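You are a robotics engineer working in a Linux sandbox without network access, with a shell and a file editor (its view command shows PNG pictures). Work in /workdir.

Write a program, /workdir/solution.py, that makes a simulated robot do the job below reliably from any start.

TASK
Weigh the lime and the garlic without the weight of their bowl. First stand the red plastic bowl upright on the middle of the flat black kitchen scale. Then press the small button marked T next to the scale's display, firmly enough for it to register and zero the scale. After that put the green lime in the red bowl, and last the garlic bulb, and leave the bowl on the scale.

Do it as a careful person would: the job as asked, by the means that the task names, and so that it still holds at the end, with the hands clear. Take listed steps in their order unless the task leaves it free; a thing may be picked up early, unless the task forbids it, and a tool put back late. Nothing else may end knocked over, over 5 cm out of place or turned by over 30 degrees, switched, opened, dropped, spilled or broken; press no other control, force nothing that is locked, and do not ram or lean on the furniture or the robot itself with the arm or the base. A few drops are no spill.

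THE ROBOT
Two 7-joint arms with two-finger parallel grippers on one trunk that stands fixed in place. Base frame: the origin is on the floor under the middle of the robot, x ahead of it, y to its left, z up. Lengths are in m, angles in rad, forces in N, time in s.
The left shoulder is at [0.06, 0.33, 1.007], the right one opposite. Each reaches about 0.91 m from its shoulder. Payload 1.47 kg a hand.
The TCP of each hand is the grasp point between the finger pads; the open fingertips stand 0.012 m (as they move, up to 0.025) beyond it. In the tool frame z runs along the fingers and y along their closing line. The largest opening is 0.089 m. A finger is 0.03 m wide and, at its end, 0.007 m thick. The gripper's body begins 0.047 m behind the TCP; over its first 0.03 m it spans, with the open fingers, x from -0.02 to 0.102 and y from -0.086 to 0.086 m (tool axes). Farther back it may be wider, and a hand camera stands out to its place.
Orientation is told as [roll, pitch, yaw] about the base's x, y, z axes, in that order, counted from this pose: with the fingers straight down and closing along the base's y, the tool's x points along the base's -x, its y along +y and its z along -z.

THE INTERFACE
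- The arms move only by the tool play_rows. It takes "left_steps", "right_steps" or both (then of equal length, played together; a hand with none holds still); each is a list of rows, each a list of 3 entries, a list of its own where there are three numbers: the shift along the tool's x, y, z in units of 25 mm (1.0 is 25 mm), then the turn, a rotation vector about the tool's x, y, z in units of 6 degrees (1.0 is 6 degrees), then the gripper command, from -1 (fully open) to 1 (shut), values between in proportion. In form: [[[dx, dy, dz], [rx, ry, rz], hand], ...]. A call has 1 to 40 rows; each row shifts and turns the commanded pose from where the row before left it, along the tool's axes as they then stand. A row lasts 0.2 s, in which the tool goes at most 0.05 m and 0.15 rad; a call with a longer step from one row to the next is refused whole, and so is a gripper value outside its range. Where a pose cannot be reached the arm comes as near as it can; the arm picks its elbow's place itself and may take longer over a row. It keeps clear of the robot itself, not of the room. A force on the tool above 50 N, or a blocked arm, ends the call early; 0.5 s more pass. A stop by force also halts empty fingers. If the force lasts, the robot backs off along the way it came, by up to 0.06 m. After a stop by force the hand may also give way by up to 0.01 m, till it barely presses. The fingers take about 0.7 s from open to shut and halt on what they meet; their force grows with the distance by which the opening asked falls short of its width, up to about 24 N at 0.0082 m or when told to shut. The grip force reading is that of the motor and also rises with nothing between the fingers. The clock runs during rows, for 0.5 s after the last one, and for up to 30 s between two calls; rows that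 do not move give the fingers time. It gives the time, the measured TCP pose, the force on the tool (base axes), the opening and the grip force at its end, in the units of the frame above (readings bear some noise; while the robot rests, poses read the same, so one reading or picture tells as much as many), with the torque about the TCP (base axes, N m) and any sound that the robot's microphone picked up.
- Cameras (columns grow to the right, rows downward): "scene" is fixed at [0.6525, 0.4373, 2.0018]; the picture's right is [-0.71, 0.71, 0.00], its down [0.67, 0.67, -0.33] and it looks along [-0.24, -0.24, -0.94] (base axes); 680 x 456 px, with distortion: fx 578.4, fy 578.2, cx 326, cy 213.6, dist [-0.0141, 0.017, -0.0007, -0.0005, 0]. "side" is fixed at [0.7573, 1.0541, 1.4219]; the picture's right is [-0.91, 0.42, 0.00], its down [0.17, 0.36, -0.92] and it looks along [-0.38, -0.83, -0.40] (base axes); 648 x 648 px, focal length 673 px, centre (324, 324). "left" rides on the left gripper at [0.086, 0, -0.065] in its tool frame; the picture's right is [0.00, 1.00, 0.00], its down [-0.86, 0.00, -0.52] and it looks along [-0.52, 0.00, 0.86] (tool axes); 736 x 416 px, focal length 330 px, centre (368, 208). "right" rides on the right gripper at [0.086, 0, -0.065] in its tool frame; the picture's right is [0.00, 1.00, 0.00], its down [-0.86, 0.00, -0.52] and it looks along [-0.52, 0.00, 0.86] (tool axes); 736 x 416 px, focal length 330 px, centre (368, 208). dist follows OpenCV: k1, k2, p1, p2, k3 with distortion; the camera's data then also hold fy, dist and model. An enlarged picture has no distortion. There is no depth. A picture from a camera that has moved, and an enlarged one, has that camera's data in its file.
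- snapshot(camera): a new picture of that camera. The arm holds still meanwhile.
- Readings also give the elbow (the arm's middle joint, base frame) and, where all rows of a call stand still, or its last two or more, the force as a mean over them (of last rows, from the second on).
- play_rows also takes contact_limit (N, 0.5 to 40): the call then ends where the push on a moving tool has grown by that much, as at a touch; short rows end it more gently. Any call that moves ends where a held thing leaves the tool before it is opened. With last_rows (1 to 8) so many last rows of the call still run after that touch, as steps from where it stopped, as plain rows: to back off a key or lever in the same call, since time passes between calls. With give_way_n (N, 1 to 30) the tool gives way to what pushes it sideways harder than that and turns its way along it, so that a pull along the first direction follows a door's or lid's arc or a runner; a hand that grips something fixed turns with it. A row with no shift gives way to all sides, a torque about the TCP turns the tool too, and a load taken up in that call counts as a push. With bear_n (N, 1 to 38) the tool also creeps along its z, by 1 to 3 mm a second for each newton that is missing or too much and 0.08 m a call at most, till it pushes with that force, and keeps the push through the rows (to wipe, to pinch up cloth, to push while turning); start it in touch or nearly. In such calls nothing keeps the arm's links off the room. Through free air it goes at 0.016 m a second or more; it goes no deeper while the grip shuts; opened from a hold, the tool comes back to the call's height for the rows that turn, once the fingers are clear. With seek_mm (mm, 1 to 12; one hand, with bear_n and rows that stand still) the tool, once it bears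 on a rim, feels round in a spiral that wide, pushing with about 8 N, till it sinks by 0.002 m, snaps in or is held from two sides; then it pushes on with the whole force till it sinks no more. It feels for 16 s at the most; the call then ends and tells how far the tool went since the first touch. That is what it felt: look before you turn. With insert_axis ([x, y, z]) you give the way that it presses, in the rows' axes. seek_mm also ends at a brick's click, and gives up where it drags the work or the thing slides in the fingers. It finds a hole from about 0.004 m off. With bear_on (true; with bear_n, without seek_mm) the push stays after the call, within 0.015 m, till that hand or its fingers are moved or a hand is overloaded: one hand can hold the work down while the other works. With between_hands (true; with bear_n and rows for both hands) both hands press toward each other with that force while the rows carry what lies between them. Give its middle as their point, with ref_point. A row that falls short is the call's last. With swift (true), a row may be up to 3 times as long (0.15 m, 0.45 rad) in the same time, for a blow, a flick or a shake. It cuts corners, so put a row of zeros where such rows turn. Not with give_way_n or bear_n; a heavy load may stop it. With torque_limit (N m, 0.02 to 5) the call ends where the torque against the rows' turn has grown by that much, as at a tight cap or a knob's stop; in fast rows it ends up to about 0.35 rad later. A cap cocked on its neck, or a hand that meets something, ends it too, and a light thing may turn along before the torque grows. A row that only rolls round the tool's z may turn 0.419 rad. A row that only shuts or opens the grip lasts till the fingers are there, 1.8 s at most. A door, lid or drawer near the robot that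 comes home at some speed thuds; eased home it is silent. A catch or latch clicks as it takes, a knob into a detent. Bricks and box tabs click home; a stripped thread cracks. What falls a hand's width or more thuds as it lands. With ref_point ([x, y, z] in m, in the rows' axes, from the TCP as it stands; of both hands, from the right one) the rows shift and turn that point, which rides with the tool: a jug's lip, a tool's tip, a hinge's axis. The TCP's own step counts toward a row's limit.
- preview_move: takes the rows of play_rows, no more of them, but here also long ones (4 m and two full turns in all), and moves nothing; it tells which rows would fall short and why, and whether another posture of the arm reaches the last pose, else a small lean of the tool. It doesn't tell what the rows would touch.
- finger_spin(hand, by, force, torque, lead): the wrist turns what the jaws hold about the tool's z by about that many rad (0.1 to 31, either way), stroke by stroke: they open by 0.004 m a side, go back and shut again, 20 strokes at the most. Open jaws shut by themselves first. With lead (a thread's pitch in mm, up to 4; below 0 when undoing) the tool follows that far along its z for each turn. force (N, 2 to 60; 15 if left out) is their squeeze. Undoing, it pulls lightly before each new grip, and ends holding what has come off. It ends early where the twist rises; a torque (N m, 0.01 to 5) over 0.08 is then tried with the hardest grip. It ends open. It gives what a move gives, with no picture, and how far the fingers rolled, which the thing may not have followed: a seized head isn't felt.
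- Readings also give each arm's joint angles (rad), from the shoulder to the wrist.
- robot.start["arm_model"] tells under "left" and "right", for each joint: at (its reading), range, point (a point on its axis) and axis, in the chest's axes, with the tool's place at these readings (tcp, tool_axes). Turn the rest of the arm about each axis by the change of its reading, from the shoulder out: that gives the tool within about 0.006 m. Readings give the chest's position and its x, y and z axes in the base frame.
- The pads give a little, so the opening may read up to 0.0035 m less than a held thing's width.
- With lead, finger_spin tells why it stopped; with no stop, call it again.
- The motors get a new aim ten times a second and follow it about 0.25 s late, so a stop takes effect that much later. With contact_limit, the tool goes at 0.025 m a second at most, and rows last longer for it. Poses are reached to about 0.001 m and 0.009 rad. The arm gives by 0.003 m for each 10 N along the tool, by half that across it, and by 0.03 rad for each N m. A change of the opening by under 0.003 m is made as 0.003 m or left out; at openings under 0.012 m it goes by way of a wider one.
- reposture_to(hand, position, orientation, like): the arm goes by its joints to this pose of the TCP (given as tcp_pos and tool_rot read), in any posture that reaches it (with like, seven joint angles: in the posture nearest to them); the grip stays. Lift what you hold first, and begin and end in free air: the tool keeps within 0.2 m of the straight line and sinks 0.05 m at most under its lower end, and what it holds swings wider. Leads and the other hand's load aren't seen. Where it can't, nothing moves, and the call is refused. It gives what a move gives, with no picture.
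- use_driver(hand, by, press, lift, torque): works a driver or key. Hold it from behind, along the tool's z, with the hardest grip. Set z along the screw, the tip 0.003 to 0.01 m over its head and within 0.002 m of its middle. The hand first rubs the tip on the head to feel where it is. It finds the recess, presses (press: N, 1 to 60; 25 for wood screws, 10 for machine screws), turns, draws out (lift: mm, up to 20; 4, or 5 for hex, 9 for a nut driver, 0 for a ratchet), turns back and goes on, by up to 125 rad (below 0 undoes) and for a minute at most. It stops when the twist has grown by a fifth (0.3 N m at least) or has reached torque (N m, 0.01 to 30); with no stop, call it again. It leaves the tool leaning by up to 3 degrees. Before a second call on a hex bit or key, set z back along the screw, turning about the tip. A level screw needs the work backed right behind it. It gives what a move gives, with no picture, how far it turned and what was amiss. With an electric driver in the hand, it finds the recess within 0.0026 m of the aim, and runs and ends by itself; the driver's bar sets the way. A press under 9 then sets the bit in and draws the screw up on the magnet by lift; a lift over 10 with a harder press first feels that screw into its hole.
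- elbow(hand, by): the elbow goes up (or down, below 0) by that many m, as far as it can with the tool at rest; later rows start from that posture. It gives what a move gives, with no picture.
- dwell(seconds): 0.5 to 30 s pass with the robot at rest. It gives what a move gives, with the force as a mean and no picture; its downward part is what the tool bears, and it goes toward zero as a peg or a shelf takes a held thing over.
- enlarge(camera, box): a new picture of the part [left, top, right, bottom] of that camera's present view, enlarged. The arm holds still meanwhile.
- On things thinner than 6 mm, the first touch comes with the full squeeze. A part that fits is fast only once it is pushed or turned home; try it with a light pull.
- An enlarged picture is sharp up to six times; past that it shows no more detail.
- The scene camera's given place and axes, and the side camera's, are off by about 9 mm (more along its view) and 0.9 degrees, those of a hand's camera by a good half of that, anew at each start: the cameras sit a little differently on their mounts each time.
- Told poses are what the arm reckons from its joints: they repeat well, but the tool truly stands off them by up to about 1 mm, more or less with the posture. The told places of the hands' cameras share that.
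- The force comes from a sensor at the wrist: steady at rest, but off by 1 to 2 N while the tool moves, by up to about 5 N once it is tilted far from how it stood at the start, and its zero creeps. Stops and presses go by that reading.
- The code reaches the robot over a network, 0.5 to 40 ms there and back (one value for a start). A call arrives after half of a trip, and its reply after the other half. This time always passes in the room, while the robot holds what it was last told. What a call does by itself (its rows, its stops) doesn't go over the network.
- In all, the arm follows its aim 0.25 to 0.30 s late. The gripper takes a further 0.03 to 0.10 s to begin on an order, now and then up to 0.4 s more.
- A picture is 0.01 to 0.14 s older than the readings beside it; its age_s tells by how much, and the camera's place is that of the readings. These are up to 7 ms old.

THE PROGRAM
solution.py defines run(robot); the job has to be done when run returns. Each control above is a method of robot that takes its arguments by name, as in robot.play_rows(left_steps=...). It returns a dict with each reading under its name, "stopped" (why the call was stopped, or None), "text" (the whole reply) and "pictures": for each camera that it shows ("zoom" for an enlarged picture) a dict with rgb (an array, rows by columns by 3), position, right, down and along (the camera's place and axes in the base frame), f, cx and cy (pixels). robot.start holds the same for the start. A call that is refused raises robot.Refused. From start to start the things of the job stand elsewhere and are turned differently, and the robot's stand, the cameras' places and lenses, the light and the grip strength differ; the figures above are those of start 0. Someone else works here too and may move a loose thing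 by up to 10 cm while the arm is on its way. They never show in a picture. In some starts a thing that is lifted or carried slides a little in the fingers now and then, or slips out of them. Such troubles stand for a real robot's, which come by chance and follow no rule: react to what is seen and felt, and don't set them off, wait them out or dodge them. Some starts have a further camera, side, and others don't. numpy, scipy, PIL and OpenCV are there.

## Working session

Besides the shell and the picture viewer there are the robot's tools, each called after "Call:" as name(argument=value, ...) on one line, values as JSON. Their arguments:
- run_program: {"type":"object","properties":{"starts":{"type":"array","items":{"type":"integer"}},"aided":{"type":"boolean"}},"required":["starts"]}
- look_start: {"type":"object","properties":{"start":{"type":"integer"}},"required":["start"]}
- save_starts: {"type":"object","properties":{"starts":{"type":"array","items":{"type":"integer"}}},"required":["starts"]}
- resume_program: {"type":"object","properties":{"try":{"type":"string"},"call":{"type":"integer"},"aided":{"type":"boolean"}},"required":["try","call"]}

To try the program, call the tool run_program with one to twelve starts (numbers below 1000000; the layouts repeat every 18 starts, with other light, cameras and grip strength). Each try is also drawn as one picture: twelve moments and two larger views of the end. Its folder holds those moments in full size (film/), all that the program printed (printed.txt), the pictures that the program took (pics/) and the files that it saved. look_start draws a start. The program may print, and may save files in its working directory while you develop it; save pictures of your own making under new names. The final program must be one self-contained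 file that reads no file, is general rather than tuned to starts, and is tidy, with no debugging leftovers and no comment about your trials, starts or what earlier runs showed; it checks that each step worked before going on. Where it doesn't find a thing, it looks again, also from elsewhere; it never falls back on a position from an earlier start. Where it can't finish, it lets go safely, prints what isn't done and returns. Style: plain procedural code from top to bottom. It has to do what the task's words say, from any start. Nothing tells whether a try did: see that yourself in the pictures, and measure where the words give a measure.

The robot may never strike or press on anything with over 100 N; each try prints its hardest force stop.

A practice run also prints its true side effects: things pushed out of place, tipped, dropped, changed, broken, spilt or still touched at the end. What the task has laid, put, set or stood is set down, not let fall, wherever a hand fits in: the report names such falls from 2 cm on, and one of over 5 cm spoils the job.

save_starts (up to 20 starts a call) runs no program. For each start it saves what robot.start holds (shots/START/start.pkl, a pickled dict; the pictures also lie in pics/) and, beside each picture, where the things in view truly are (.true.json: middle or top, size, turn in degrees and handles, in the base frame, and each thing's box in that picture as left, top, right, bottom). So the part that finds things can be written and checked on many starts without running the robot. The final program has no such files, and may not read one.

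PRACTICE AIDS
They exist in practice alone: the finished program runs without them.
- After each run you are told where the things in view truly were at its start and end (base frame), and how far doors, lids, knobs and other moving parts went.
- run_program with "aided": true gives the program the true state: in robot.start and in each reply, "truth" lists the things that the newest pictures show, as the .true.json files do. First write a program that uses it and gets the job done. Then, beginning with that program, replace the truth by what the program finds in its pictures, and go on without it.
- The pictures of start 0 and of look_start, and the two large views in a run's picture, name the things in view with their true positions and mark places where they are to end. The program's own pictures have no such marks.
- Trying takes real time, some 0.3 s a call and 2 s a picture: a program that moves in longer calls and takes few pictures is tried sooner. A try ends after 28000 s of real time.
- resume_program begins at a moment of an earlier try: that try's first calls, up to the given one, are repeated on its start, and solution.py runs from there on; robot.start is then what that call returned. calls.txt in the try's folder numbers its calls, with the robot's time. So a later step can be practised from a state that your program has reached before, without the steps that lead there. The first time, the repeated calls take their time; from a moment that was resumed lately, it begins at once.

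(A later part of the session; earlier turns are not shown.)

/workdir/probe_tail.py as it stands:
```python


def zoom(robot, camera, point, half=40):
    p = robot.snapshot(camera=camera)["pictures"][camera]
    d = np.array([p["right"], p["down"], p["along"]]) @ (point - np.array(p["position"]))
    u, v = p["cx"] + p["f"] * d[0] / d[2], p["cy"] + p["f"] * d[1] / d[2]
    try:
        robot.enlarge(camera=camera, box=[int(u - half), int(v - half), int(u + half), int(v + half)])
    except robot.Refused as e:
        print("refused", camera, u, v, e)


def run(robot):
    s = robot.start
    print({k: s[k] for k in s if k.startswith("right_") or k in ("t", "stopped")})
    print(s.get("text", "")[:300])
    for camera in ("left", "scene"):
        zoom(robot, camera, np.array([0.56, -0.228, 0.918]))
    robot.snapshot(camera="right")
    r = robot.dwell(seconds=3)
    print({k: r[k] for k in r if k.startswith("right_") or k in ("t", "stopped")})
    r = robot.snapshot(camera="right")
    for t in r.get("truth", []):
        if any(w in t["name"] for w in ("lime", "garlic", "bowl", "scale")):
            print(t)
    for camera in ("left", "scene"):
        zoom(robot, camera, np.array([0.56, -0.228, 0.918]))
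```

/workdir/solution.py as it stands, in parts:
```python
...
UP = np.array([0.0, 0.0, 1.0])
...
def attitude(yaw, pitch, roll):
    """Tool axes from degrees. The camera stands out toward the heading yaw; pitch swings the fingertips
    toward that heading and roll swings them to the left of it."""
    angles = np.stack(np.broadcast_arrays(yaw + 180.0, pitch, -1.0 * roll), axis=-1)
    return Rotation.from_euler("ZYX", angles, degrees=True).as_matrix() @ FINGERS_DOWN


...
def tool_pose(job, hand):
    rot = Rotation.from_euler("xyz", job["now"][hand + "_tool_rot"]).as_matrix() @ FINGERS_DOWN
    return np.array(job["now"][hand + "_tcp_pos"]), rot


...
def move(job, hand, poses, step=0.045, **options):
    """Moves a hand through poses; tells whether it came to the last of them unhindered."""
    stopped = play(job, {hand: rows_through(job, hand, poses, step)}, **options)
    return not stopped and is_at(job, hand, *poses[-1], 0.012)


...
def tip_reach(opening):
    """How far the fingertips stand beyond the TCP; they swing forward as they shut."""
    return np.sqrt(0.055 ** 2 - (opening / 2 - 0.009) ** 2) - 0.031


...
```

Call:
resume_program(try="015_start3019", call=143, aided=true)

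```text
start 3019: the program ran to its end; ended at 197 s after 11 calls; force stops 0; side effects: none; picture: runs/016_start3019/film.png
truly, at the start (base frame, m): plastic bowl middle [0.6, 0.38, 0.93], turned 90.0 degrees; kitchen scale pan top [0.648, -0.23, 0.918], turned -90.0 degrees; kitchen scale tare button middle [0.544, -0.285, 0.919], slid to -0.0 (shut 0.0, open 0.002); lime middle [0.615, 0.125, 0.921], turned 3.0 degrees; garlic bulb middle [0.62, -0.032, 0.918], turned 24.0 degrees; bread slice middle [0.581, 0.667, 0.917]; rice measuring cup middle [0.58, 0.53, 0.933], turned 90.0 degrees; bread board middle [0.58, 0.725, 0.905], turned 92.0 degrees; tongs middle [0.54, 0.016, 0.915], turned 90.0 degrees; bread slice middle [0.581, 0.782, 0.917]; kitchen scale middle [0.63, -0.23, 0.909], turned -90.0 degrees; mixer beater middle [0.74, 0.08, 1.17], turned to -0.0 degrees (shut 0.0, open 360.0); toaster browning dial middle [0.692, 0.66, 0.938], turned to 100.0 degrees (shut 0.0, open 250.0)
truly, at the end (base frame, m): plastic bowl middle [0.647, -0.23, 0.948], turned 41.0 degrees; kitchen scale pan top [0.648, -0.23, 0.918], turned -90.0 degrees; kitchen scale tare button middle [0.544, -0.285, 0.919], slid to -0.0 (shut 0.0, open 0.002); lime middle [0.633, -0.21, 0.946], turned -55.0 degrees; garlic bulb middle [0.668, -0.243, 0.943], turned 7.0 degrees; rice measuring cup middle [0.58, 0.53, 0.933], turned 90.0 degrees; cream jug middle [0.58, 0.23, 0.945], turned 90.0 degrees; empty drink can middle [0.34, -0.7, 1.101], turned -180.0 degrees; clay filter tap middle [0.715, -0.54, 1.088], turned to 0.0 degrees (shut 0.0, open 60.0); kitchen scale middle [0.63, -0.23, 0.909], turned -90.0 degrees; rice cooker heat dial middle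 [0.713, 0.4, 0.952], turned to 210.0 degrees (shut 210.0, open 0.0); empty drink can middle [0.255, -0.7, 1.101], turned -140.0 degrees; plastic beaker middle [0.69, -0.54, 0.958], turned 90.0 degrees; bread slice middle [0.581, 0.667, 0.917]; empty drink can middle [0.17, -0.7, 1.101], turned -100.0 degrees; rice cooker lid middle [0.843, 0.4, 1.115], turned -90.0 degrees
truly, parts that move: kitchen scale tare button slides from 0 (shut) to 2 (open) mm: -0 at the start, -0 to 2 on the way, -0 at the end; mixer beater turns from 0 (shut) to 360 (open) degrees: -0 at the start, -0 to -0 on the way, -0 at the end; toaster browning dial turns from 0 (shut) to 250 (open) degrees: 100 at the start, 100 to 100 on the way, 100 at the end; rice cooker heat dial turns from 210 (shut) to 0 (open) degrees: 210 at the start, 210 to 210 on the way, 210 at the end; clay filter tap turns from 0 (shut) to 60 (open) degrees: 0 at the start, 0 to 0 on the way, 0 at the end; mixer head turns from 0 (shut) to 55 (open) degrees: 55 at the start, 55 to 55 on the way, 55 at the end; torch switch turns from -10 (shut) to 10 (open) degrees: -10 at the start, -10 to -10 on the way, -10 at the end; toaster lever slides from 0 (shut) to 76 (open) mm: -0 at the start, -0 to -0 on the way, -0 at the end
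{'stopped': None, 't': 193.6, 'right_tcp_pos': [0.4135, -0.3704, 1.1701], 'right_tool_rot': [-0.004, 0.871, -3.006], 'right_contact_force': [-0.3, 1.0, 0.7], 'right_torque': [-0.18, 0.05, -0.12], 'right_opening': 0.0559, 'right_grip_force': 0.0, 'right_joint angles': [0.086, -1.044, -0.22, 2.609, 0.005, 0.71, -0.255], 'right_elbow': [-0.1662, -0.361, 1.1989]}
taken
refused left 845.2000860441553 130.31096482031086 805 is not a number from 0 to 736
{'stopped': None, 't': 197.3, 'right_tcp_pos': [0.4138, -0.3702, 1.1703], 'right_tool_rot': [-0.004, 0.869, -3.006], 'right_contact_force': [-0.2, 1.0, 0.9], 'right_mean force': [-0.27, 0.94, 0.76], 'right_torque': [-0.18, 0.07, -0.12], 'right_opening': 0.0559, 'right_grip_force': 0.1, 'right_joint angles': [0.086, -1.04, -0.22, 2.608, 0.005, 0.712, -0.253], 'right_elbow': [-0.1648, -0.3611, 1.199]}
{'name': 'plastic bowl', 'centre': [0.647, -0.23, 0.948], 'size': [0.16, 0.156, 0.061], 'yaw': 41.0, 'tilt': 0, 'foot_top_z': [0.918, 0.979]}
{'name': 'kitchen scale pan', 'top': [0.648, -0.23, 0.918], 'size': [0.146, 0.14], 'yaw': -90.0}
{'name': 'kitchen scale tare button', 'centre': [0.544, -0.285, 0.919], 'handles': [[0.544, -0.285, 0.921]], 'moves': 'slides', 'axis': [0.0, 0.0, -1.0], 'now': -0.0, 'shut_open': [0.0, 0.002]}
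{'name': 'lime', 'centre': [0.633, -0.21, 0.946], 'size': [0.05, 0.048, 0.044], 'yaw': -55.0, 'tilt': 21, 'foot_top_z': [0.913, 0.978]}
{'name': 'garlic bulb', 'centre': [0.668, -0.243, 0.943], 'size': [0.046, 0.046, 0.04], 'yaw': 7.0, 'tilt': 16, 'foot_top_z': [0.915, 0.971]}
{'name': 'kitchen scale', 'centre': [0.63, -0.23, 0.909], 'size': [0.17, 0.22, 0.018], 'yaw': -90.0, 'tilt': 0, 'foot_top_z': [0.9, 0.918]}
refused left 845.2957823310753 130.35169315380358 805 is not a number from 0 to 736
```

```bash
cd /workdir && cp solution_final_v1.py solution.py; ls runs/016_start3019/pics; cat mont.py; python3 - <<'EOF'
import glob,cv2,numpy as np
fs=[f for f in sorted(glob.glob('runs/016_start3019/pics/*.png')) if 'right' in f or 'zoom' in f][-4:]
print(fs)
ims=[cv2.imread(f) for f in fs]
cv2.imwrite('m.png',np.hstack([cv2.resize(i,(int(i.shape[1]*330/i.shape[0]),330)) for i in ims]))
EOF
```

```text
168_left.json
168_left.png
169_left.json
169_left.png
170_scene.json
170_scene.png
171_zoom.json
171_zoom.png
172_right.json
172_right.png
174_right.json
174_right.png
175_left.json
175_left.png
176_scene.json
176_scene.png
177_zoom.json
177_zoom.png
import sys,cv2,numpy as np
def mont(files,out,cols=3,scale=1.0):
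    ims=[cv2.imread(f) for f in files]
    ims=[cv2.resize(i,None,fx=scale,fy=scale,interpolation=cv2.INTER_AREA if scale<1 else cv2.INTER_CUBIC) for i in ims]
    h=max(i.shape[0] for i in ims);w=max(i.shape[1] for i in ims)
    rows=(len(ims)+cols-1)//cols
    M=np.zeros((rows*h,cols*w,3),np.uint8)
    for k,i in enumerate(ims):
        i=i.copy();cv2.putText(i,files[k][-36:],(4,14),0,0.45,(0,255,255),1)
        M[k//cols*h:k//cols*h+i.shape[0],k%cols*w:k%cols*w+i.shape[1]]=i
    cv2.imwrite(out,M)
if __name__=='__main__':
    mont(sys.argv[4:],sys.argv[1],int(sys.argv[2]),float(sys.argv[3]))
['runs/016_start3019/pics/171_zoom.png', 'runs/016_start3019/pics/172_right.png', 'runs/016_start3019/pics/174_right.png', 'runs/016_start3019/pics/177_zoom.png']
```

View /workdir/m.png

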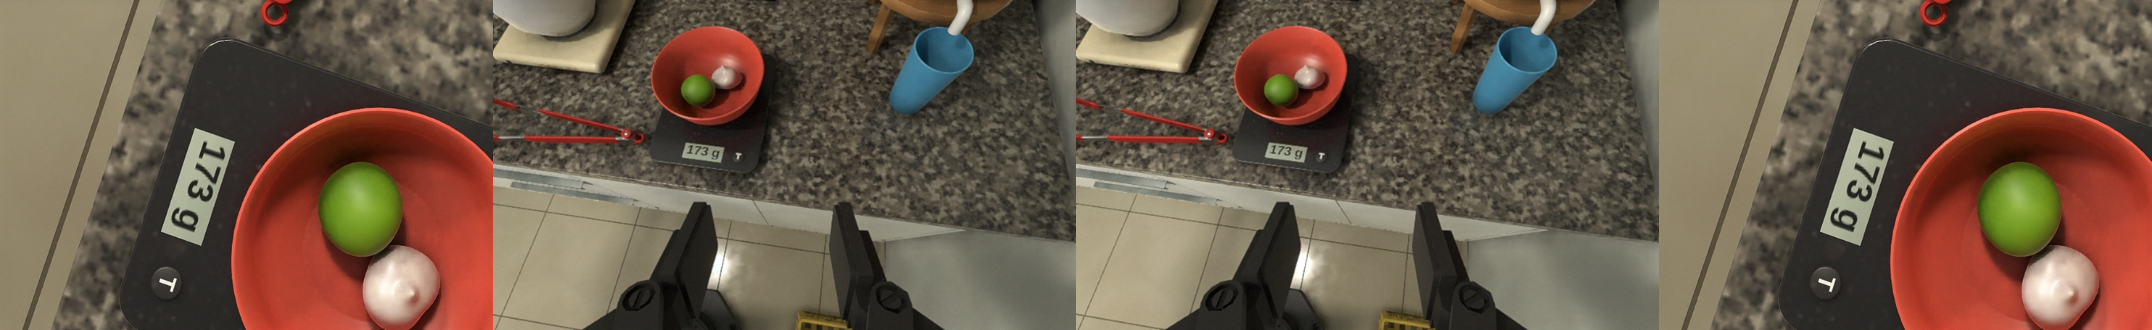

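```bash
cd /workdir && python3 - <<'EOF'
s=open('probe_tail.py').read()
s=s[:s.index('def run')]+'''def run(robot):
    s = robot.start
    print({k: s[k] for k in s if k.startswith("right_") or k in ("t", "stopped")})
    robot.snapshot(camera="right")
    job = {"robot": robot, "now": dict(s), "opening": {"left": 0.0, "right": 0.0}}
    pos, rot = tool_pose(job, "left")
    move(job, "left", [(np.array([0.36, 0.2, 1.15]), attitude(-60, 45, 0))])
    zoom(robot, "left", np.array([0.6, -0.228, 0.93]), 70)
    r = robot.dwell(seconds=2)
    print({k: r[k] for k in r if k.startswith("right_") or k in ("t", "stopped")})
    zoom(robot, "left", np.array([0.6, -0.228, 0.93]), 70)
'''
open('probe_tail.py','w').write(s)
EOF
cat solution_final_v1.py probe_tail.py > solution.py; python3 -c "import solution"
```

```text
(no output)
```

Call:
resume_program(try="015_start3019", call=127)

```text
start 3019: the program ran to its end; ended at 174 s after 7 calls; force stops 0; side effects: none; picture: runs/017_start3019/film.png
truly, at the start (base frame, m): plastic bowl middle [0.6, 0.38, 0.93], turned 90.0 degrees; kitchen scale pan top [0.648, -0.23, 0.918], turned -90.0 degrees; kitchen scale tare button middle [0.544, -0.285, 0.919], slid to -0.0 (shut 0.0, open 0.002); lime middle [0.615, 0.125, 0.921], turned 3.0 degrees; garlic bulb middle [0.62, -0.032, 0.918], turned 24.0 degrees; bread slice middle [0.581, 0.667, 0.917]; rice measuring cup middle [0.58, 0.53, 0.933], turned 90.0 degrees; bread board middle [0.58, 0.725, 0.905], turned 92.0 degrees; tongs middle [0.54, 0.016, 0.915], turned 90.0 degrees; bread slice middle [0.581, 0.782, 0.917]; kitchen scale middle [0.63, -0.23, 0.909], turned -90.0 degrees; mixer beater middle [0.74, 0.08, 1.17], turned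 to -0.0 degrees (shut 0.0, open 360.0); toaster browning dial middle [0.692, 0.66, 0.938], turned to 100.0 degrees (shut 0.0, open 250.0)
truly, at the end (base frame, m): plastic bowl middle [0.647, -0.228, 0.948], turned 42.0 degrees; kitchen scale pan top [0.648, -0.23, 0.918], turned -90.0 degrees; kitchen scale tare button middle [0.544, -0.285, 0.919], slid to -0.0 (shut 0.0, open 0.002); lime middle [0.633, -0.213, 0.946], turned -55.0 degrees; garlic bulb middle [0.62, -0.032, 0.918], turned 24.0 degrees; tongs middle [0.54, 0.016, 0.915], turned 90.0 degrees; mixing bowl middle [0.77, 0.08, 0.978], turned 90.0 degrees; kitchen scale middle [0.63, -0.23, 0.909], turned -90.0 degrees; mixer beater middle [0.74, 0.08, 1.17], turned to -0.0 degrees (shut 0.0, open 360.0); cream jug middle [0.58, 0.23, 0.945], turned 90.0 degrees; stand mixer middle [0.81, 0.08, 0.997], turned -90.0 degrees; mixer speed dial middle [0.918, 0.03, 1.02], turned to 0.0 degrees (shut 0.0, open 120.0); torch switch middle [0.905, -0.24, 0.995], turned to -10.0 degrees (shut -10.0, open 10.0); rechargeable torch middle [0.93, -0.24, 0.987], turned -90.0 degrees; mixer head middle [0.901, 0.08, 1.21], turned to 55.0 degrees (shut 0.0, open 55.0); torch charging dock middle [0.93, -0.24, 0.922], turned -90.0 degrees
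truly, parts that move: kitchen scale tare button slides from 0 (shut) to 2 (open) mm: -0 at the start, -0 to 2 on the way, -0 at the end; mixer beater turns from 0 (shut) to 360 (open) degrees: -0 at the start, -0 to -0 on the way, -0 at the end; toaster browning dial turns from 0 (shut) to 250 (open) degrees: 100 at the start, 100 to 100 on the way, 100 at the end; rice cooker heat dial turns from 210 (shut) to 0 (open) degrees: 210 at the start, 210 to 210 on the way, 210 at the end; clay filter tap turns from 0 (shut) to 60 (open) degrees: 0 at the start, 0 to 0 on the way, 0 at the end; mixer head turns from 0 (shut) to 55 (open) degrees: 55 at the start, 55 to 55 on the way, 55 at the end; torch switch turns from -10 (shut) to 10 (open) degrees: -10 at the start, -10 to -10 on the way, -10 at the end; toaster lever slides from 0 (shut) to 76 (open) mm: -0 at the start, -0 to -0 on the way, -0 at the end
{'stopped': None, 't': 169.9, 'right_tcp_pos': [0.6143, -0.0309, 0.9846], 'right_tool_rot': [0.002, 0.002, 2.749], 'right_contact_force': [-0.4, -0.2, -0.1], 'right_mean force': [-0.51, -0.27, -0.12], 'right_torque': [0.02, -0.07, 0.01], 'right_opening': 0.072, 'right_grip_force': 0.0, 'right_joint angles': [0.216, 0.607, 0.433, 1.197, -0.25, 1.388, 1.018], 'right_elbow': [0.2568, -0.264, 1.2199]}
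refused left 371.3787020799186 -86.40526117073057 -156 is not a number from 0 to 416
{'stopped': None, 't': 174.4, 'right_tcp_pos': [0.6143, -0.031, 0.9845], 'right_tool_rot': [0.002, 0.002, 2.749], 'right_contact_force': [-0.3, 0.0, -0.1], 'right_mean force': [-0.34, -0.1, -0.15], 'right_torque': [-0.01, -0.05, 0.01], 'right_opening': 0.072, 'right_grip_force': 0.1, 'right_joint angles': [0.216, 0.607, 0.433, 1.197, -0.25, 1.388, 1.018], 'right_elbow': [0.2568, -0.264, 1.2199]}
refused left 371.95637875299343 -85.98274225591501 -155 is not a number from 0 to 416
```

Call:
resume_program(try="015_start3019", call=132)

```text
start 3019: the program ran to its end; ended at 183 s after 7 calls; force stops 0; side effects: garlic is still touched; picture: runs/018_start3019/film.png
truly, at the start (base frame, m): plastic bowl middle [0.6, 0.38, 0.93], turned 90.0 degrees; kitchen scale pan top [0.648, -0.23, 0.918], turned -90.0 degrees; kitchen scale tare button middle [0.544, -0.285, 0.919], slid to -0.0 (shut 0.0, open 0.002); lime middle [0.615, 0.125, 0.921], turned 3.0 degrees; garlic bulb middle [0.62, -0.032, 0.918], turned 24.0 degrees; bread slice middle [0.581, 0.667, 0.917]; rice measuring cup middle [0.58, 0.53, 0.933], turned 90.0 degrees; bread board middle [0.58, 0.725, 0.905], turned 92.0 degrees; tongs middle [0.54, 0.016, 0.915], turned 90.0 degrees; bread slice middle [0.581, 0.782, 0.917]; kitchen scale middle [0.63, -0.23, 0.909], turned -90.0 degrees; mixer beater middle [0.74, 0.08, 1.17], turned to -0.0 degrees (shut 0.0, open 360.0); toaster browning dial middle [0.692, 0.66, 0.938], turned to 100.0 degrees (shut 0.0, open 250.0)
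truly, at the end (base frame, m): plastic bowl middle [0.647, -0.228, 0.948], turned 42.0 degrees; kitchen scale pan top [0.648, -0.23, 0.918], turned -90.0 degrees; kitchen scale tare button middle [0.544, -0.285, 0.919], slid to -0.0 (shut 0.0, open 0.002); lime middle [0.633, -0.213, 0.946], turned -55.0 degrees; garlic bulb middle [0.619, -0.032, 0.978], turned 23.0 degrees; tongs middle [0.54, 0.016, 0.915], turned 90.0 degrees; mixing bowl middle [0.77, 0.08, 0.978], turned 90.0 degrees; kitchen scale middle [0.63, -0.23, 0.909], turned -90.0 degrees; mixer beater middle [0.74, 0.08, 1.17], turned to -0.0 degrees (shut 0.0, open 360.0); cream jug middle [0.58, 0.23, 0.945], turned 90.0 degrees; stand mixer middle [0.81, 0.08, 0.997], turned -90.0 degrees; mixer speed dial middle [0.918, 0.03, 1.02], turned to 0.0 degrees (shut 0.0, open 120.0); torch switch middle [0.905, -0.24, 0.995], turned to -10.0 degrees (shut -10.0, open 10.0); rechargeable torch middle [0.93, -0.24, 0.987], turned -90.0 degrees; mixer head middle [0.901, 0.08, 1.21], turned to 55.0 degrees (shut 0.0, open 55.0); torch charging dock middle [0.93, -0.24, 0.922], turned -90.0 degrees
truly, parts that move: kitchen scale tare button slides from 0 (shut) to 2 (open) mm: -0 at the start, -0 to -0 on the way, -0 at the end; mixer beater turns from 0 (shut) to 360 (open) degrees: -0 at the start, -0 to -0 on the way, -0 at the end; toaster browning dial turns from 0 (shut) to 250 (open) degrees: 100 at the start, 100 to 100 on the way, 100 at the end; mixer speed dial turns from 0 (shut) to 120 (open) degrees: 0 at the start, 0 to 0 on the way, 0 at the end; torch switch turns from -10 (shut) to 10 (open) degrees: -10 at the start, -10 to -10 on the way, -10 at the end; rice cooker heat dial turns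 from 210 (shut) to 0 (open) degrees: 210 at the start, 210 to 210 on the way, 210 at the end; mixer head turns from 0 (shut) to 55 (open) degrees: 55 at the start, 55 to 55 on the way, 55 at the end
{'stopped': None, 't': 177.3, 'right_tcp_pos': [0.6141, -0.0307, 0.9861], 'right_tool_rot': [0.009, -0.004, 2.749], 'right_contact_force': [-0.4, -0.5, -0.4], 'right_mean force': [-0.37, -0.4, -0.35], 'right_torque': [0.07, -0.05, 0.01], 'right_opening': 0.0444, 'right_grip_force': 27.5, 'right_joint angles': [0.23, 0.614, 0.415, 1.178, -0.241, 1.405, 1.012], 'right_elbow': [0.2578, -0.262, 1.2189]}
refused left 373.86942027974453 -84.41861714802445 -154 is not a number from 0 to 416
{'stopped': None, 't': 182.7, 'right_tcp_pos': [0.6141, -0.0307, 0.9861], 'right_tool_rot': [0.009, -0.004, 2.749], 'right_contact_force': [0.1, -0.3, -0.7], 'right_mean force': [0.11, -0.29, -0.73], 'right_torque': [0.04, 0.01, 0.01], 'right_opening': 0.0444, 'right_grip_force': 27.4, 'right_joint angles': [0.23, 0.614, 0.415, 1.178, -0.241, 1.405, 1.012], 'right_elbow': [0.2578, -0.262, 1.2189]}
refused left 373.8897975060588 -84.52807638736044 -154 is not a number from 0 to 416
```

Call:
resume_program(try="015_start3019", call=137)

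```text
start 3019: the program ran to its end; ended at 189 s after 7 calls; force stops 0; side effects: garlic is still touched; picture: runs/019_start3019/film.png
truly, at the start (base frame, m): plastic bowl middle [0.6, 0.38, 0.93], turned 90.0 degrees; kitchen scale pan top [0.648, -0.23, 0.918], turned -90.0 degrees; kitchen scale tare button middle [0.544, -0.285, 0.919], slid to -0.0 (shut 0.0, open 0.002); lime middle [0.615, 0.125, 0.921], turned 3.0 degrees; garlic bulb middle [0.62, -0.032, 0.918], turned 24.0 degrees; bread slice middle [0.581, 0.667, 0.917]; rice measuring cup middle [0.58, 0.53, 0.933], turned 90.0 degrees; bread board middle [0.58, 0.725, 0.905], turned 92.0 degrees; tongs middle [0.54, 0.016, 0.915], turned 90.0 degrees; bread slice middle [0.581, 0.782, 0.917]; kitchen scale middle [0.63, -0.23, 0.909], turned -90.0 degrees; mixer beater middle [0.74, 0.08, 1.17], turned to -0.0 degrees (shut 0.0, open 360.0); toaster browning dial middle [0.692, 0.66, 0.938], turned to 100.0 degrees (shut 0.0, open 250.0)
truly, at the end (base frame, m): plastic bowl middle [0.647, -0.229, 0.948], turned 42.0 degrees; kitchen scale pan top [0.648, -0.23, 0.918], turned -90.0 degrees; kitchen scale tare button middle [0.544, -0.285, 0.919], slid to -0.0 (shut 0.0, open 0.002); lime middle [0.633, -0.209, 0.946], turned -54.0 degrees; garlic bulb middle [0.667, -0.244, 0.945], turned 9.0 degrees; kitchen scale middle [0.63, -0.23, 0.909], turned -90.0 degrees; torch switch middle [0.905, -0.24, 0.995], turned to -10.0 degrees (shut -10.0, open 10.0); torch charging dock middle [0.93, -0.24, 0.922], turned -90.0 degrees; rechargeable torch middle [0.93, -0.24, 0.987], turned -90.0 degrees; tongs middle [0.54, 0.016, 0.915], turned 90.0 degrees;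 cream jug middle [0.58, 0.23, 0.945], turned 90.0 degrees; mixing bowl middle [0.77, 0.08, 0.978], turned 90.0 degrees; filter stand middle [0.85, -0.54, 0.962], turned -90.0 degrees; stand mixer middle [0.81, 0.08, 0.997], turned -90.0 degrees; charging dock cord middle [1.032, -0.174, 0.975]; mixer speed dial middle [0.918, 0.03, 1.02], turned to 0.0 degrees (shut 0.0, open 120.0)
truly, parts that move: kitchen scale tare button slides from 0 (shut) to 2 (open) mm: -0 at the start, -0 to -0 on the way, -0 at the end; mixer beater turns from 0 (shut) to 360 (open) degrees: -0 at the start, -0 to -0 on the way, -0 at the end; toaster browning dial turns from 0 (shut) to 250 (open) degrees: 100 at the start, 100 to 100 on the way, 100 at the end; mixer speed dial turns from 0 (shut) to 120 (open) degrees: 0 at the start, 0 to 0 on the way, 0 at the end; torch switch turns from -10 (shut) to 10 (open) degrees: -10 at the start, -10 to -10 on the way, -10 at the end; rice cooker heat dial turns from 210 (shut) to 0 (open) degrees: 210 at the start, 210 to 210 on the way, 210 at the end
{'stopped': "stopped in row 8 (right hand): the force on the tool changed by as much as was asked; the commanded pose now lies on the row's line, as far along as the tool got", 't': 184.8, 'right_tcp_pos': [0.663, -0.2411, 0.9533], 'right_tool_rot': [0.002, -0.003, 2.503], 'right_contact_force': [-0.1, 0.2, -0.1], 'right_torque': [0.03, 0.02, 0.02], 'right_opening': 0.0444, 'right_grip_force': 27.4, 'right_joint angles': [-0.099, 0.517, 0.33, 1.408, -0.168, 1.25, 0.883], 'right_elbow': [0.249, -0.332, 1.2371]}
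refused left 373.8508081461997 -83.68440499327608 -153 is not a number from 0 to 416
{'stopped': None, 't': 189.4, 'right_tcp_pos': [0.6631, -0.2411, 0.9533], 'right_tool_rot': [0.002, -0.003, 2.503], 'right_contact_force': [-0.2, -0.3, -0.6], 'right_mean force': [-0.06, -0.25, -0.58], 'right_torque': [0.05, -0.01, 0.01], 'right_opening': 0.0444, 'right_grip_force': 27.4, 'right_joint angles': [-0.099, 0.517, 0.33, 1.408, -0.168, 1.248, 0.883], 'right_elbow': [0.2488, -0.3321, 1.2372]}
refused left 374.29221632804376 -83.52840787217622 -153 is not a number from 0 to 416
```

Call:
resume_program(try="015_start3019", call=138)

```text
start 3019: the program ran to its end; ended at 192 s after 7 calls; force stops 0; side effects: none; picture: runs/020_start3019/film.png
truly, at the start (base frame, m): plastic bowl middle [0.6, 0.38, 0.93], turned 90.0 degrees; kitchen scale pan top [0.648, -0.23, 0.918], turned -90.0 degrees; kitchen scale tare button middle [0.544, -0.285, 0.919], slid to -0.0 (shut 0.0, open 0.002); lime middle [0.615, 0.125, 0.921], turned 3.0 degrees; garlic bulb middle [0.62, -0.032, 0.918], turned 24.0 degrees; bread slice middle [0.581, 0.667, 0.917]; rice measuring cup middle [0.58, 0.53, 0.933], turned 90.0 degrees; bread board middle [0.58, 0.725, 0.905], turned 92.0 degrees; tongs middle [0.54, 0.016, 0.915], turned 90.0 degrees; bread slice middle [0.581, 0.782, 0.917]; kitchen scale middle [0.63, -0.23, 0.909], turned -90.0 degrees; mixer beater middle [0.74, 0.08, 1.17], turned to -0.0 degrees (shut 0.0, open 360.0); toaster browning dial middle [0.692, 0.66, 0.938], turned to 100.0 degrees (shut 0.0, open 250.0)
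truly, at the end (base frame, m): plastic bowl middle [0.648, -0.23, 0.948], turned 41.0 degrees; kitchen scale pan top [0.648, -0.23, 0.918], turned -90.0 degrees; kitchen scale tare button middle [0.544, -0.285, 0.919], slid to -0.0 (shut 0.0, open 0.002); lime middle [0.633, -0.21, 0.946], turned -55.0 degrees; garlic bulb middle [0.669, -0.243, 0.943], turned 7.0 degrees; kitchen scale middle [0.63, -0.23, 0.909], turned -90.0 degrees; torch switch middle [0.905, -0.24, 0.995], turned to -10.0 degrees (shut -10.0, open 10.0); torch charging dock middle [0.93, -0.24, 0.922], turned -90.0 degrees; rechargeable torch middle [0.93, -0.24, 0.987], turned -90.0 degrees; tongs middle [0.54, 0.016, 0.915], turned 90.0 degrees; plastic beaker middle [0.69, -0.54, 0.958], turned 90.0 degrees; cream jug middle [0.58, 0.23, 0.945], turned 90.0 degrees; mixing bowl middle [0.77, 0.08, 0.978], turned 90.0 degrees; filter stand middle [0.85, -0.54, 0.962], turned -90.0 degrees; stand mixer middle [0.81, 0.08, 0.997], turned -90.0 degrees; charging dock cord middle [1.032, -0.174, 0.975]
truly, parts that move: kitchen scale tare button slides from 0 (shut) to 2 (open) mm: -0 at the start, -0 to -0 on the way, -0 at the end; mixer beater turns from 0 (shut) to 360 (open) degrees: -0 at the start, -0 to -0 on the way, -0 at the end; toaster browning dial turns from 0 (shut) to 250 (open) degrees: 100 at the start, 100 to 100 on the way, 100 at the end; torch switch turns from -10 (shut) to 10 (open) degrees: -10 at the start, -10 to -10 on the way, -10 at the end; rice cooker heat dial turns from 210 (shut) to 0 (open) degrees: 210 at the start, 210 to 210 on the way, 210 at the end
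{'stopped': None, 't': 186.5, 'right_tcp_pos': [0.6629, -0.2413, 0.9533], 'right_tool_rot': [-0.005, 0.002, 2.503], 'right_contact_force': [-0.3, -0.2, 0.2], 'right_mean force': [-0.27, -0.09, 0.15], 'right_torque': [0.03, -0.02, 0.01], 'right_opening': 0.0559, 'right_grip_force': 0.0, 'right_joint angles': [-0.103, 0.508, 0.33, 1.422, -0.166, 1.234, 0.883], 'right_elbow': [0.2468, -0.332, 1.2389]}
refused left 374.0794318488623 -84.52432572327234 -154 is not a number from 0 to 416
{'stopped': None, 't': 191.9, 'right_tcp_pos': [0.6629, -0.2412, 0.9533], 'right_tool_rot': [-0.005, 0.002, 2.503], 'right_contact_force': [0.0, -0.3, -0.1], 'right_mean force': [-0.05, -0.28, -0.09], 'right_torque': [0.04, 0.0, 0.0], 'right_opening': 0.0559, 'right_grip_force': 0.1, 'right_joint angles': [-0.103, 0.508, 0.33, 1.422, -0.166, 1.234, 0.883], 'right_elbow': [0.2462, -0.3321, 1.239]}
refused left 374.20919062523706 -84.44142778849363 -154 is not a number from 0 to 416
```

```bash
cd /workdir && cp solution_final_v1.py solution.py; ls runs | tail -5; python3 - <<'EOF'
import glob,cv2,numpy as np
rows=[]
for r in sorted(glob.glob('runs/0*'))[-3:]:
    fs=[f for f in sorted(glob.glob(r+'/pics/*.png')) if 'right' in f or 'zoom' in f][-3:]
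    ims=[cv2.imread(f) for f in fs]
    rows.append(np.hstack([cv2.resize(i,(int(i.shape[1]*330/i.shape[0]),330)) for i in ims]))
cv2.imwrite('m.png',np.vstack(rows))
EOF
```

```text
016_start3019
017_start3019
018_start3019
019_start3019
020_start3019
```

View /workdir/m.png

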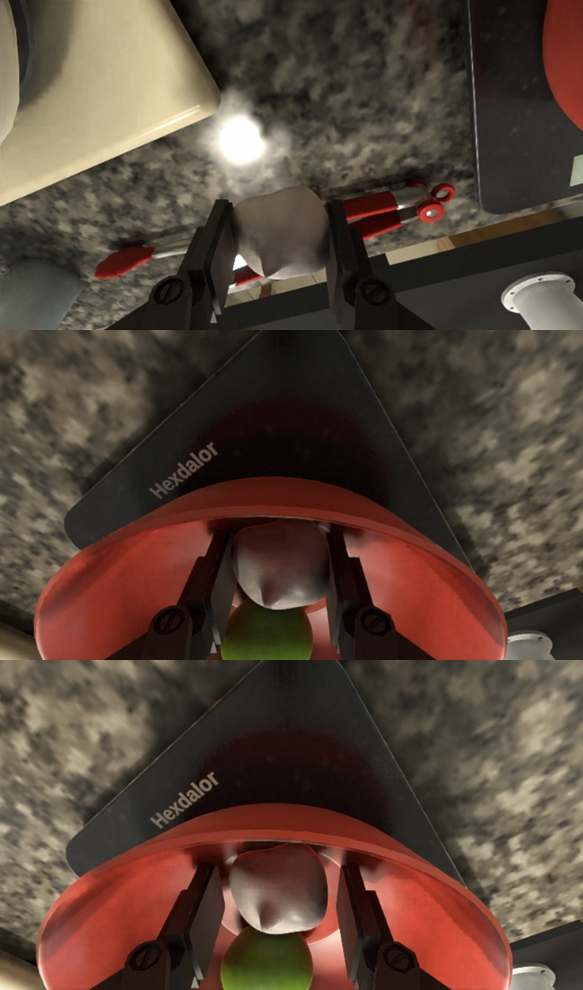

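```bash
cd /workdir && sed -i 's/attitude(-60, 45, 0)/attitude(-60, 80, 0)/' probe_tail.py && cat solution_final_v1.py probe_tail.py > solution.py; python3 -c "import solution"
```

```text
(no output)
```

Call:
resume_program(try="015_start3019", call=137)

```text
start 3019: the program ran to its end; ended at 190 s after 7 calls; force stops 0; side effects: garlic is still touched; picture: runs/021_start3019/film.png
truly, at the start (base frame, m): plastic bowl middle [0.6, 0.38, 0.93], turned 90.0 degrees; kitchen scale pan top [0.648, -0.23, 0.918], turned -90.0 degrees; kitchen scale tare button middle [0.544, -0.285, 0.919], slid to -0.0 (shut 0.0, open 0.002); lime middle [0.615, 0.125, 0.921], turned 3.0 degrees; garlic bulb middle [0.62, -0.032, 0.918], turned 24.0 degrees; bread slice middle [0.581, 0.667, 0.917]; rice measuring cup middle [0.58, 0.53, 0.933], turned 90.0 degrees; bread board middle [0.58, 0.725, 0.905], turned 92.0 degrees; tongs middle [0.54, 0.016, 0.915], turned 90.0 degrees; bread slice middle [0.581, 0.782, 0.917]; kitchen scale middle [0.63, -0.23, 0.909], turned -90.0 degrees; mixer beater middle [0.74, 0.08, 1.17], turned to -0.0 degrees (shut 0.0, open 360.0); toaster browning dial middle [0.692, 0.66, 0.938], turned to 100.0 degrees (shut 0.0, open 250.0)
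truly, at the end (base frame, m): plastic bowl middle [0.647, -0.229, 0.948], turned 41.0 degrees; kitchen scale pan top [0.648, -0.23, 0.918], turned -90.0 degrees; kitchen scale tare button middle [0.544, -0.285, 0.919], slid to -0.0 (shut 0.0, open 0.002); lime middle [0.633, -0.209, 0.946], turned -55.0 degrees; garlic bulb middle [0.667, -0.244, 0.945], turned 9.0 degrees; kitchen scale middle [0.63, -0.23, 0.909], turned -90.0 degrees; torch switch middle [0.905, -0.24, 0.995], turned to -10.0 degrees (shut -10.0, open 10.0); torch charging dock middle [0.93, -0.24, 0.922], turned -90.0 degrees; rechargeable torch middle [0.93, -0.24, 0.987], turned -90.0 degrees; tongs middle [0.54, 0.016, 0.915], turned 90.0 degrees; plastic beaker middle [0.69, -0.54, 0.958], turned 90.0 degrees; cream jug middle [0.58, 0.23, 0.945], turned 90.0 degrees; clay filter tap middle [0.715, -0.54, 1.088], turned to 0.0 degrees (shut 0.0, open 60.0); mixing bowl middle [0.77, 0.08, 0.978], turned 90.0 degrees; filter stand middle [0.85, -0.54, 0.962], turned -90.0 degrees; stand mixer middle [0.81, 0.08, 0.997], turned -90.0 degrees
truly, parts that move: kitchen scale tare button slides from 0 (shut) to 2 (open) mm: -0 at the start, -0 to -0 on the way, -0 at the end; mixer beater turns from 0 (shut) to 360 (open) degrees: -0 at the start, -0 to -0 on the way, -0 at the end; toaster browning dial turns from 0 (shut) to 250 (open) degrees: 100 at the start, 100 to 100 on the way, 100 at the end; torch switch turns from -10 (shut) to 10 (open) degrees: -10 at the start, -10 to -10 on the way, -10 at the end; rice cooker heat dial turns from 210 (shut) to 0 (open) degrees: 210 at the start, 210 to 210 on the way, 210 at the end; clay filter tap turns from 0 (shut) to 60 (open) degrees: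 0 at the start, 0 to 0 on the way, 0 at the end
{'stopped': "stopped in row 8 (right hand): the force on the tool changed by as much as was asked; the commanded pose now lies on the row's line, as far along as the tool got", 't': 184.8, 'right_tcp_pos': [0.663, -0.2411, 0.9533], 'right_tool_rot': [0.002, -0.003, 2.503], 'right_contact_force': [-0.1, 0.2, -0.1], 'right_torque': [0.03, 0.02, 0.02], 'right_opening': 0.0444, 'right_grip_force': 27.4, 'right_joint angles': [-0.099, 0.517, 0.33, 1.408, -0.168, 1.25, 0.883], 'right_elbow': [0.249, -0.332, 1.2371]}
{'stopped': None, 't': 189.5, 'right_tcp_pos': [0.6631, -0.2411, 0.9533], 'right_tool_rot': [0.002, -0.003, 2.503], 'right_contact_force': [-0.4, -0.2, -0.7], 'right_mean force': [-0.42, -0.17, -0.76], 'right_torque': [0.03, -0.06, 0.01], 'right_opening': 0.0444, 'right_grip_force': 28.2, 'right_joint angles': [-0.099, 0.517, 0.33, 1.408, -0.168, 1.248, 0.883], 'right_elbow': [0.2491, -0.3321, 1.2369]}
```

Call:
resume_program(try="015_start3019", call=138)

```text
start 3019: the program ran to its end; ended at 191 s after 7 calls; force stops 0; side effects: none; picture: runs/022_start3019/film.png
truly, at the start (base frame, m): plastic bowl middle [0.6, 0.38, 0.93], turned 90.0 degrees; kitchen scale pan top [0.648, -0.23, 0.918], turned -90.0 degrees; kitchen scale tare button middle [0.544, -0.285, 0.919], slid to -0.0 (shut 0.0, open 0.002); lime middle [0.615, 0.125, 0.921], turned 3.0 degrees; garlic bulb middle [0.62, -0.032, 0.918], turned 24.0 degrees; bread slice middle [0.581, 0.667, 0.917]; rice measuring cup middle [0.58, 0.53, 0.933], turned 90.0 degrees; bread board middle [0.58, 0.725, 0.905], turned 92.0 degrees; tongs middle [0.54, 0.016, 0.915], turned 90.0 degrees; bread slice middle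 [0.581, 0.782, 0.917]; kitchen scale middle [0.63, -0.23, 0.909], turned -90.0 degrees; mixer beater middle [0.74, 0.08, 1.17], turned to -0.0 degrees (shut 0.0, open 360.0); toaster browning dial middle [0.692, 0.66, 0.938], turned to 100.0 degrees (shut 0.0, open 250.0)
truly, at the end (base frame, m): plastic bowl middle [0.648, -0.23, 0.948], turned 41.0 degrees; kitchen scale pan top [0.648, -0.23, 0.918], turned -90.0 degrees; kitchen scale tare button middle [0.544, -0.285, 0.919], slid to -0.0 (shut 0.0, open 0.002); lime middle [0.633, -0.21, 0.946], turned -55.0 degrees; garlic bulb middle [0.668, -0.243, 0.943], turned 7.0 degrees; kitchen scale middle [0.63, -0.23, 0.909], turned -90.0 degrees; torch switch middle [0.905, -0.24, 0.995], turned to -10.0 degrees (shut -10.0, open 10.0); torch charging dock middle [0.93, -0.24, 0.922], turned -90.0 degrees; rechargeable torch middle [0.93, -0.24, 0.987], turned -90.0 degrees; tongs middle [0.54, 0.016, 0.915], turned 90.0 degrees; plastic beaker middle [0.69, -0.54, 0.958], turned 90.0 degrees; cream jug middle [0.58, 0.23, 0.945], turned 90.0 degrees; clay filter tap middle [0.715, -0.54, 1.088], turned to 0.0 degrees (shut 0.0, open 60.0); mixing bowl middle [0.77, 0.08, 0.978], turned 90.0 degrees; filter stand middle [0.85, -0.54, 0.962], turned -90.0 degrees; stand mixer middle [0.81, 0.08, 0.997], turned -90.0 degrees
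truly, parts that move: kitchen scale tare button slides from 0 (shut) to 2 (open) mm: -0 at the start, -0 to -0 on the way, -0 at the end; mixer beater turns from 0 (shut) to 360 (open) degrees: -0 at the start, -0 to -0 on the way, -0 at the end; toaster browning dial turns from 0 (shut) to 250 (open) degrees: 100 at the start, 100 to 100 on the way, 100 at the end; torch switch turns from -10 (shut) to 10 (open) degrees: -10 at the start, -10 to -10 on the way, -10 at the end; rice cooker heat dial turns from 210 (shut) to 0 (open) degrees: 210 at the start, 210 to 210 on the way, 210 at the end; clay filter tap turns from 0 (shut) to 60 (open) degrees: 0 at the start, 0 to 0 on the way, 0 at the end
{'stopped': None, 't': 186.5, 'right_tcp_pos': [0.6629, -0.2413, 0.9533], 'right_tool_rot': [-0.005, 0.002, 2.503], 'right_contact_force': [-0.3, -0.2, 0.2], 'right_mean force': [-0.27, -0.09, 0.15], 'right_torque': [0.03, -0.02, 0.01], 'right_opening': 0.0559, 'right_grip_force': 0.0, 'right_joint angles': [-0.103, 0.508, 0.33, 1.422, -0.166, 1.234, 0.883], 'right_elbow': [0.2468, -0.332, 1.2389]}
{'stopped': None, 't': 191.3, 'right_tcp_pos': [0.6628, -0.2414, 0.9535], 'right_tool_rot': [-0.005, 0.002, 2.501], 'right_contact_force': [-0.2, -0.2, -0.1], 'right_mean force': [-0.28, -0.13, -0.1], 'right_torque': [0.03, -0.02, 0.0], 'right_opening': 0.0559, 'right_grip_force': 0.2, 'right_joint angles': [-0.103, 0.506, 0.33, 1.422, -0.166, 1.234, 0.883], 'right_elbow': [0.2462, -0.3321, 1.239]}
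```

```bash
cd /workdir && python3 - <<'EOF'
s=open('probe_tail.py').read()
s=s[:s.index('def run')]+'''def run(robot):
    s = robot.start
    job = {"robot": robot, "now": dict(s), "opening": {"left": 0.0, "right": 0.0}}
    spot = np.array([0.6, -0.228, 0.93])
    move(job, "left", [(np.array([0.36, 0.2, 1.15]), attitude(-60, 80, 0))])
    zoom(robot, "left", spot, 70)
    robot.dwell(seconds=30)
    zoom(robot, "left", spot, 70)
    rot = attitude(0, 20, 0)
    rim = np.array([0.647, -0.23 - 0.077, 0.979])
    tcp = rim - rot[:, 2] * tip_reach(0.0)
    move(job, "right", [(tcp + 0.1 * UP, rot), (tcp + 0.02 * UP, rot)])
    zoom(robot, "left", spot, 70)
    move(job, "right", [(tcp + 0.003 * UP, rot)], step=0.002, contact_limit=1.5)
    print(job["now"]["right_tcp_pos"], job["now"]["stopped"])
    zoom(robot, "left", spot, 70)
    move(job, "right", [(tcp - 0.001 * UP, rot)], step=0.002, contact_limit=1.5)
    print(job["now"]["right_tcp_pos"], job["now"]["stopped"])
    zoom(robot, "left", spot, 70)
    move(job, "right", [(tcp + 0.06 * UP, rot)], step=0.005)
    zoom(robot, "left", spot, 70)
    robot.dwell(seconds=3)
    zoom(robot, "left", spot, 70)
'''
open('probe_tail2.py','w').write(s)
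EOF
cat solution_final_v1.py probe_tail2.py > solution.py; python3 -c "import solution"
```

```text
(no output)
```

Call:
resume_program(try="015_start3019", call=143)

```text
start 3019: the program ran to its end; ended at 239 s after 21 calls; force stops 0; side effects: none; picture: runs/023_start3019/film.png
truly, at the start (base frame, m): plastic bowl middle [0.6, 0.38, 0.93], turned 90.0 degrees; kitchen scale pan top [0.648, -0.23, 0.918], turned -90.0 degrees; kitchen scale tare button middle [0.544, -0.285, 0.919], slid to -0.0 (shut 0.0, open 0.002); lime middle [0.615, 0.125, 0.921], turned 3.0 degrees; garlic bulb middle [0.62, -0.032, 0.918], turned 24.0 degrees; bread slice middle [0.581, 0.667, 0.917]; rice measuring cup middle [0.58, 0.53, 0.933], turned 90.0 degrees; bread board middle [0.58, 0.725, 0.905], turned 92.0 degrees; tongs middle [0.54, 0.016, 0.915], turned 90.0 degrees; bread slice middle [0.581, 0.782, 0.917]; kitchen scale middle [0.63, -0.23, 0.909], turned -90.0 degrees; mixer beater middle [0.74, 0.08, 1.17], turned to -0.0 degrees (shut 0.0, open 360.0); toaster browning dial middle [0.692, 0.66, 0.938], turned to 100.0 degrees (shut 0.0, open 250.0)
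truly, at the end (base frame, m): plastic bowl middle [0.648, -0.23, 0.948], turned 40.0 degrees; kitchen scale pan top [0.648, -0.23, 0.918], turned -90.0 degrees; kitchen scale tare button middle [0.544, -0.285, 0.919], slid to -0.0 (shut 0.0, open 0.002); lime middle [0.633, -0.21, 0.946], turned -56.0 degrees; garlic bulb middle [0.668, -0.244, 0.943], turned 6.0 degrees; kitchen scale middle [0.63, -0.23, 0.909], turned -90.0 degrees; clay filter tap middle [0.715, -0.54, 1.088], turned to 0.0 degrees (shut 0.0, open 60.0); plastic beaker middle [0.69, -0.54, 0.958], turned 90.0 degrees; torch switch middle [0.905, -0.24, 0.995], turned to -10.0 degrees (shut -10.0, open 10.0); rechargeable torch middle [0.93, -0.24, 0.987], turned -90.0 degrees; cream jug middle [0.58, 0.23, 0.945], turned 90.0 degrees; clay filter jar middle [0.822, -0.54, 1.11], turned -90.0 degrees; filter stand middle [0.85, -0.54, 0.962], turned -90.0 degrees; torch charging dock middle [0.93, -0.24, 0.922], turned -90.0 degrees; tongs middle [0.54, 0.016, 0.915], turned 90.0 degrees; clay filter top pot middle [0.85, -0.54, 1.265], turned 90.0 degrees
truly, parts that move: kitchen scale tare button slides from 0 (shut) to 2 (open) mm: -0 at the start, -0 to -0 on the way, -0 at the end; mixer beater turns from 0 (shut) to 360 (open) degrees: -0 at the start, -0 to -0 on the way, -0 at the end; toaster browning dial turns from 0 (shut) to 250 (open) degrees: 100 at the start, 100 to 100 on the way, 100 at the end; clay filter tap turns from 0 (shut) to 60 (open) degrees: 0 at the start, 0 to 0 on the way, 0 at the end; rice cooker heat dial turns from 210 (shut) to 0 (open) degrees: 210 at the start, 210 to 210 on the way, 210 at the end; torch switch turns from -10 (shut) to 10 (open) degrees: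 -10 at the start, -10 to -10 on the way, -10 at the end
[0.6383, -0.3075, 1.0073] stopped in row 10 (right hand): the force on the tool changed by as much as was asked; the commanded pose now lies on the row's line, as far along as the tool got
[0.6382, -0.3075, 1.0073] stopped in row 3 (right hand): the force on the tool changed by as much as was asked; the commanded pose now lies on the row's line, as far along as the tool got
```

```bash
cd /workdir && cp solution_final_v1.py solution.py; cat > zm.py <<'EOF'
import glob,cv2,sys,numpy as np
T=[]
for r in sorted(glob.glob('runs/0*'))[-int(sys.argv[1]):]:
    for f in sorted(glob.glob(r+'/pics/*zoom.png')):
        t=cv2.resize(cv2.imread(f),(380,380));cv2.putText(t,r[5:8]+' '+f.split('/')[-1][:3],(4,20),0,.6,(0,255,255),2);T.append(t)
while len(T)%4:T.append(T[0]*0)
cv2.imwrite('m.png',np.vstack([np.hstack(T[i:i+4]) for i in range(0,len(T),4)]))
EOF
python3 zm.py 3
```

```text
(no output)
```

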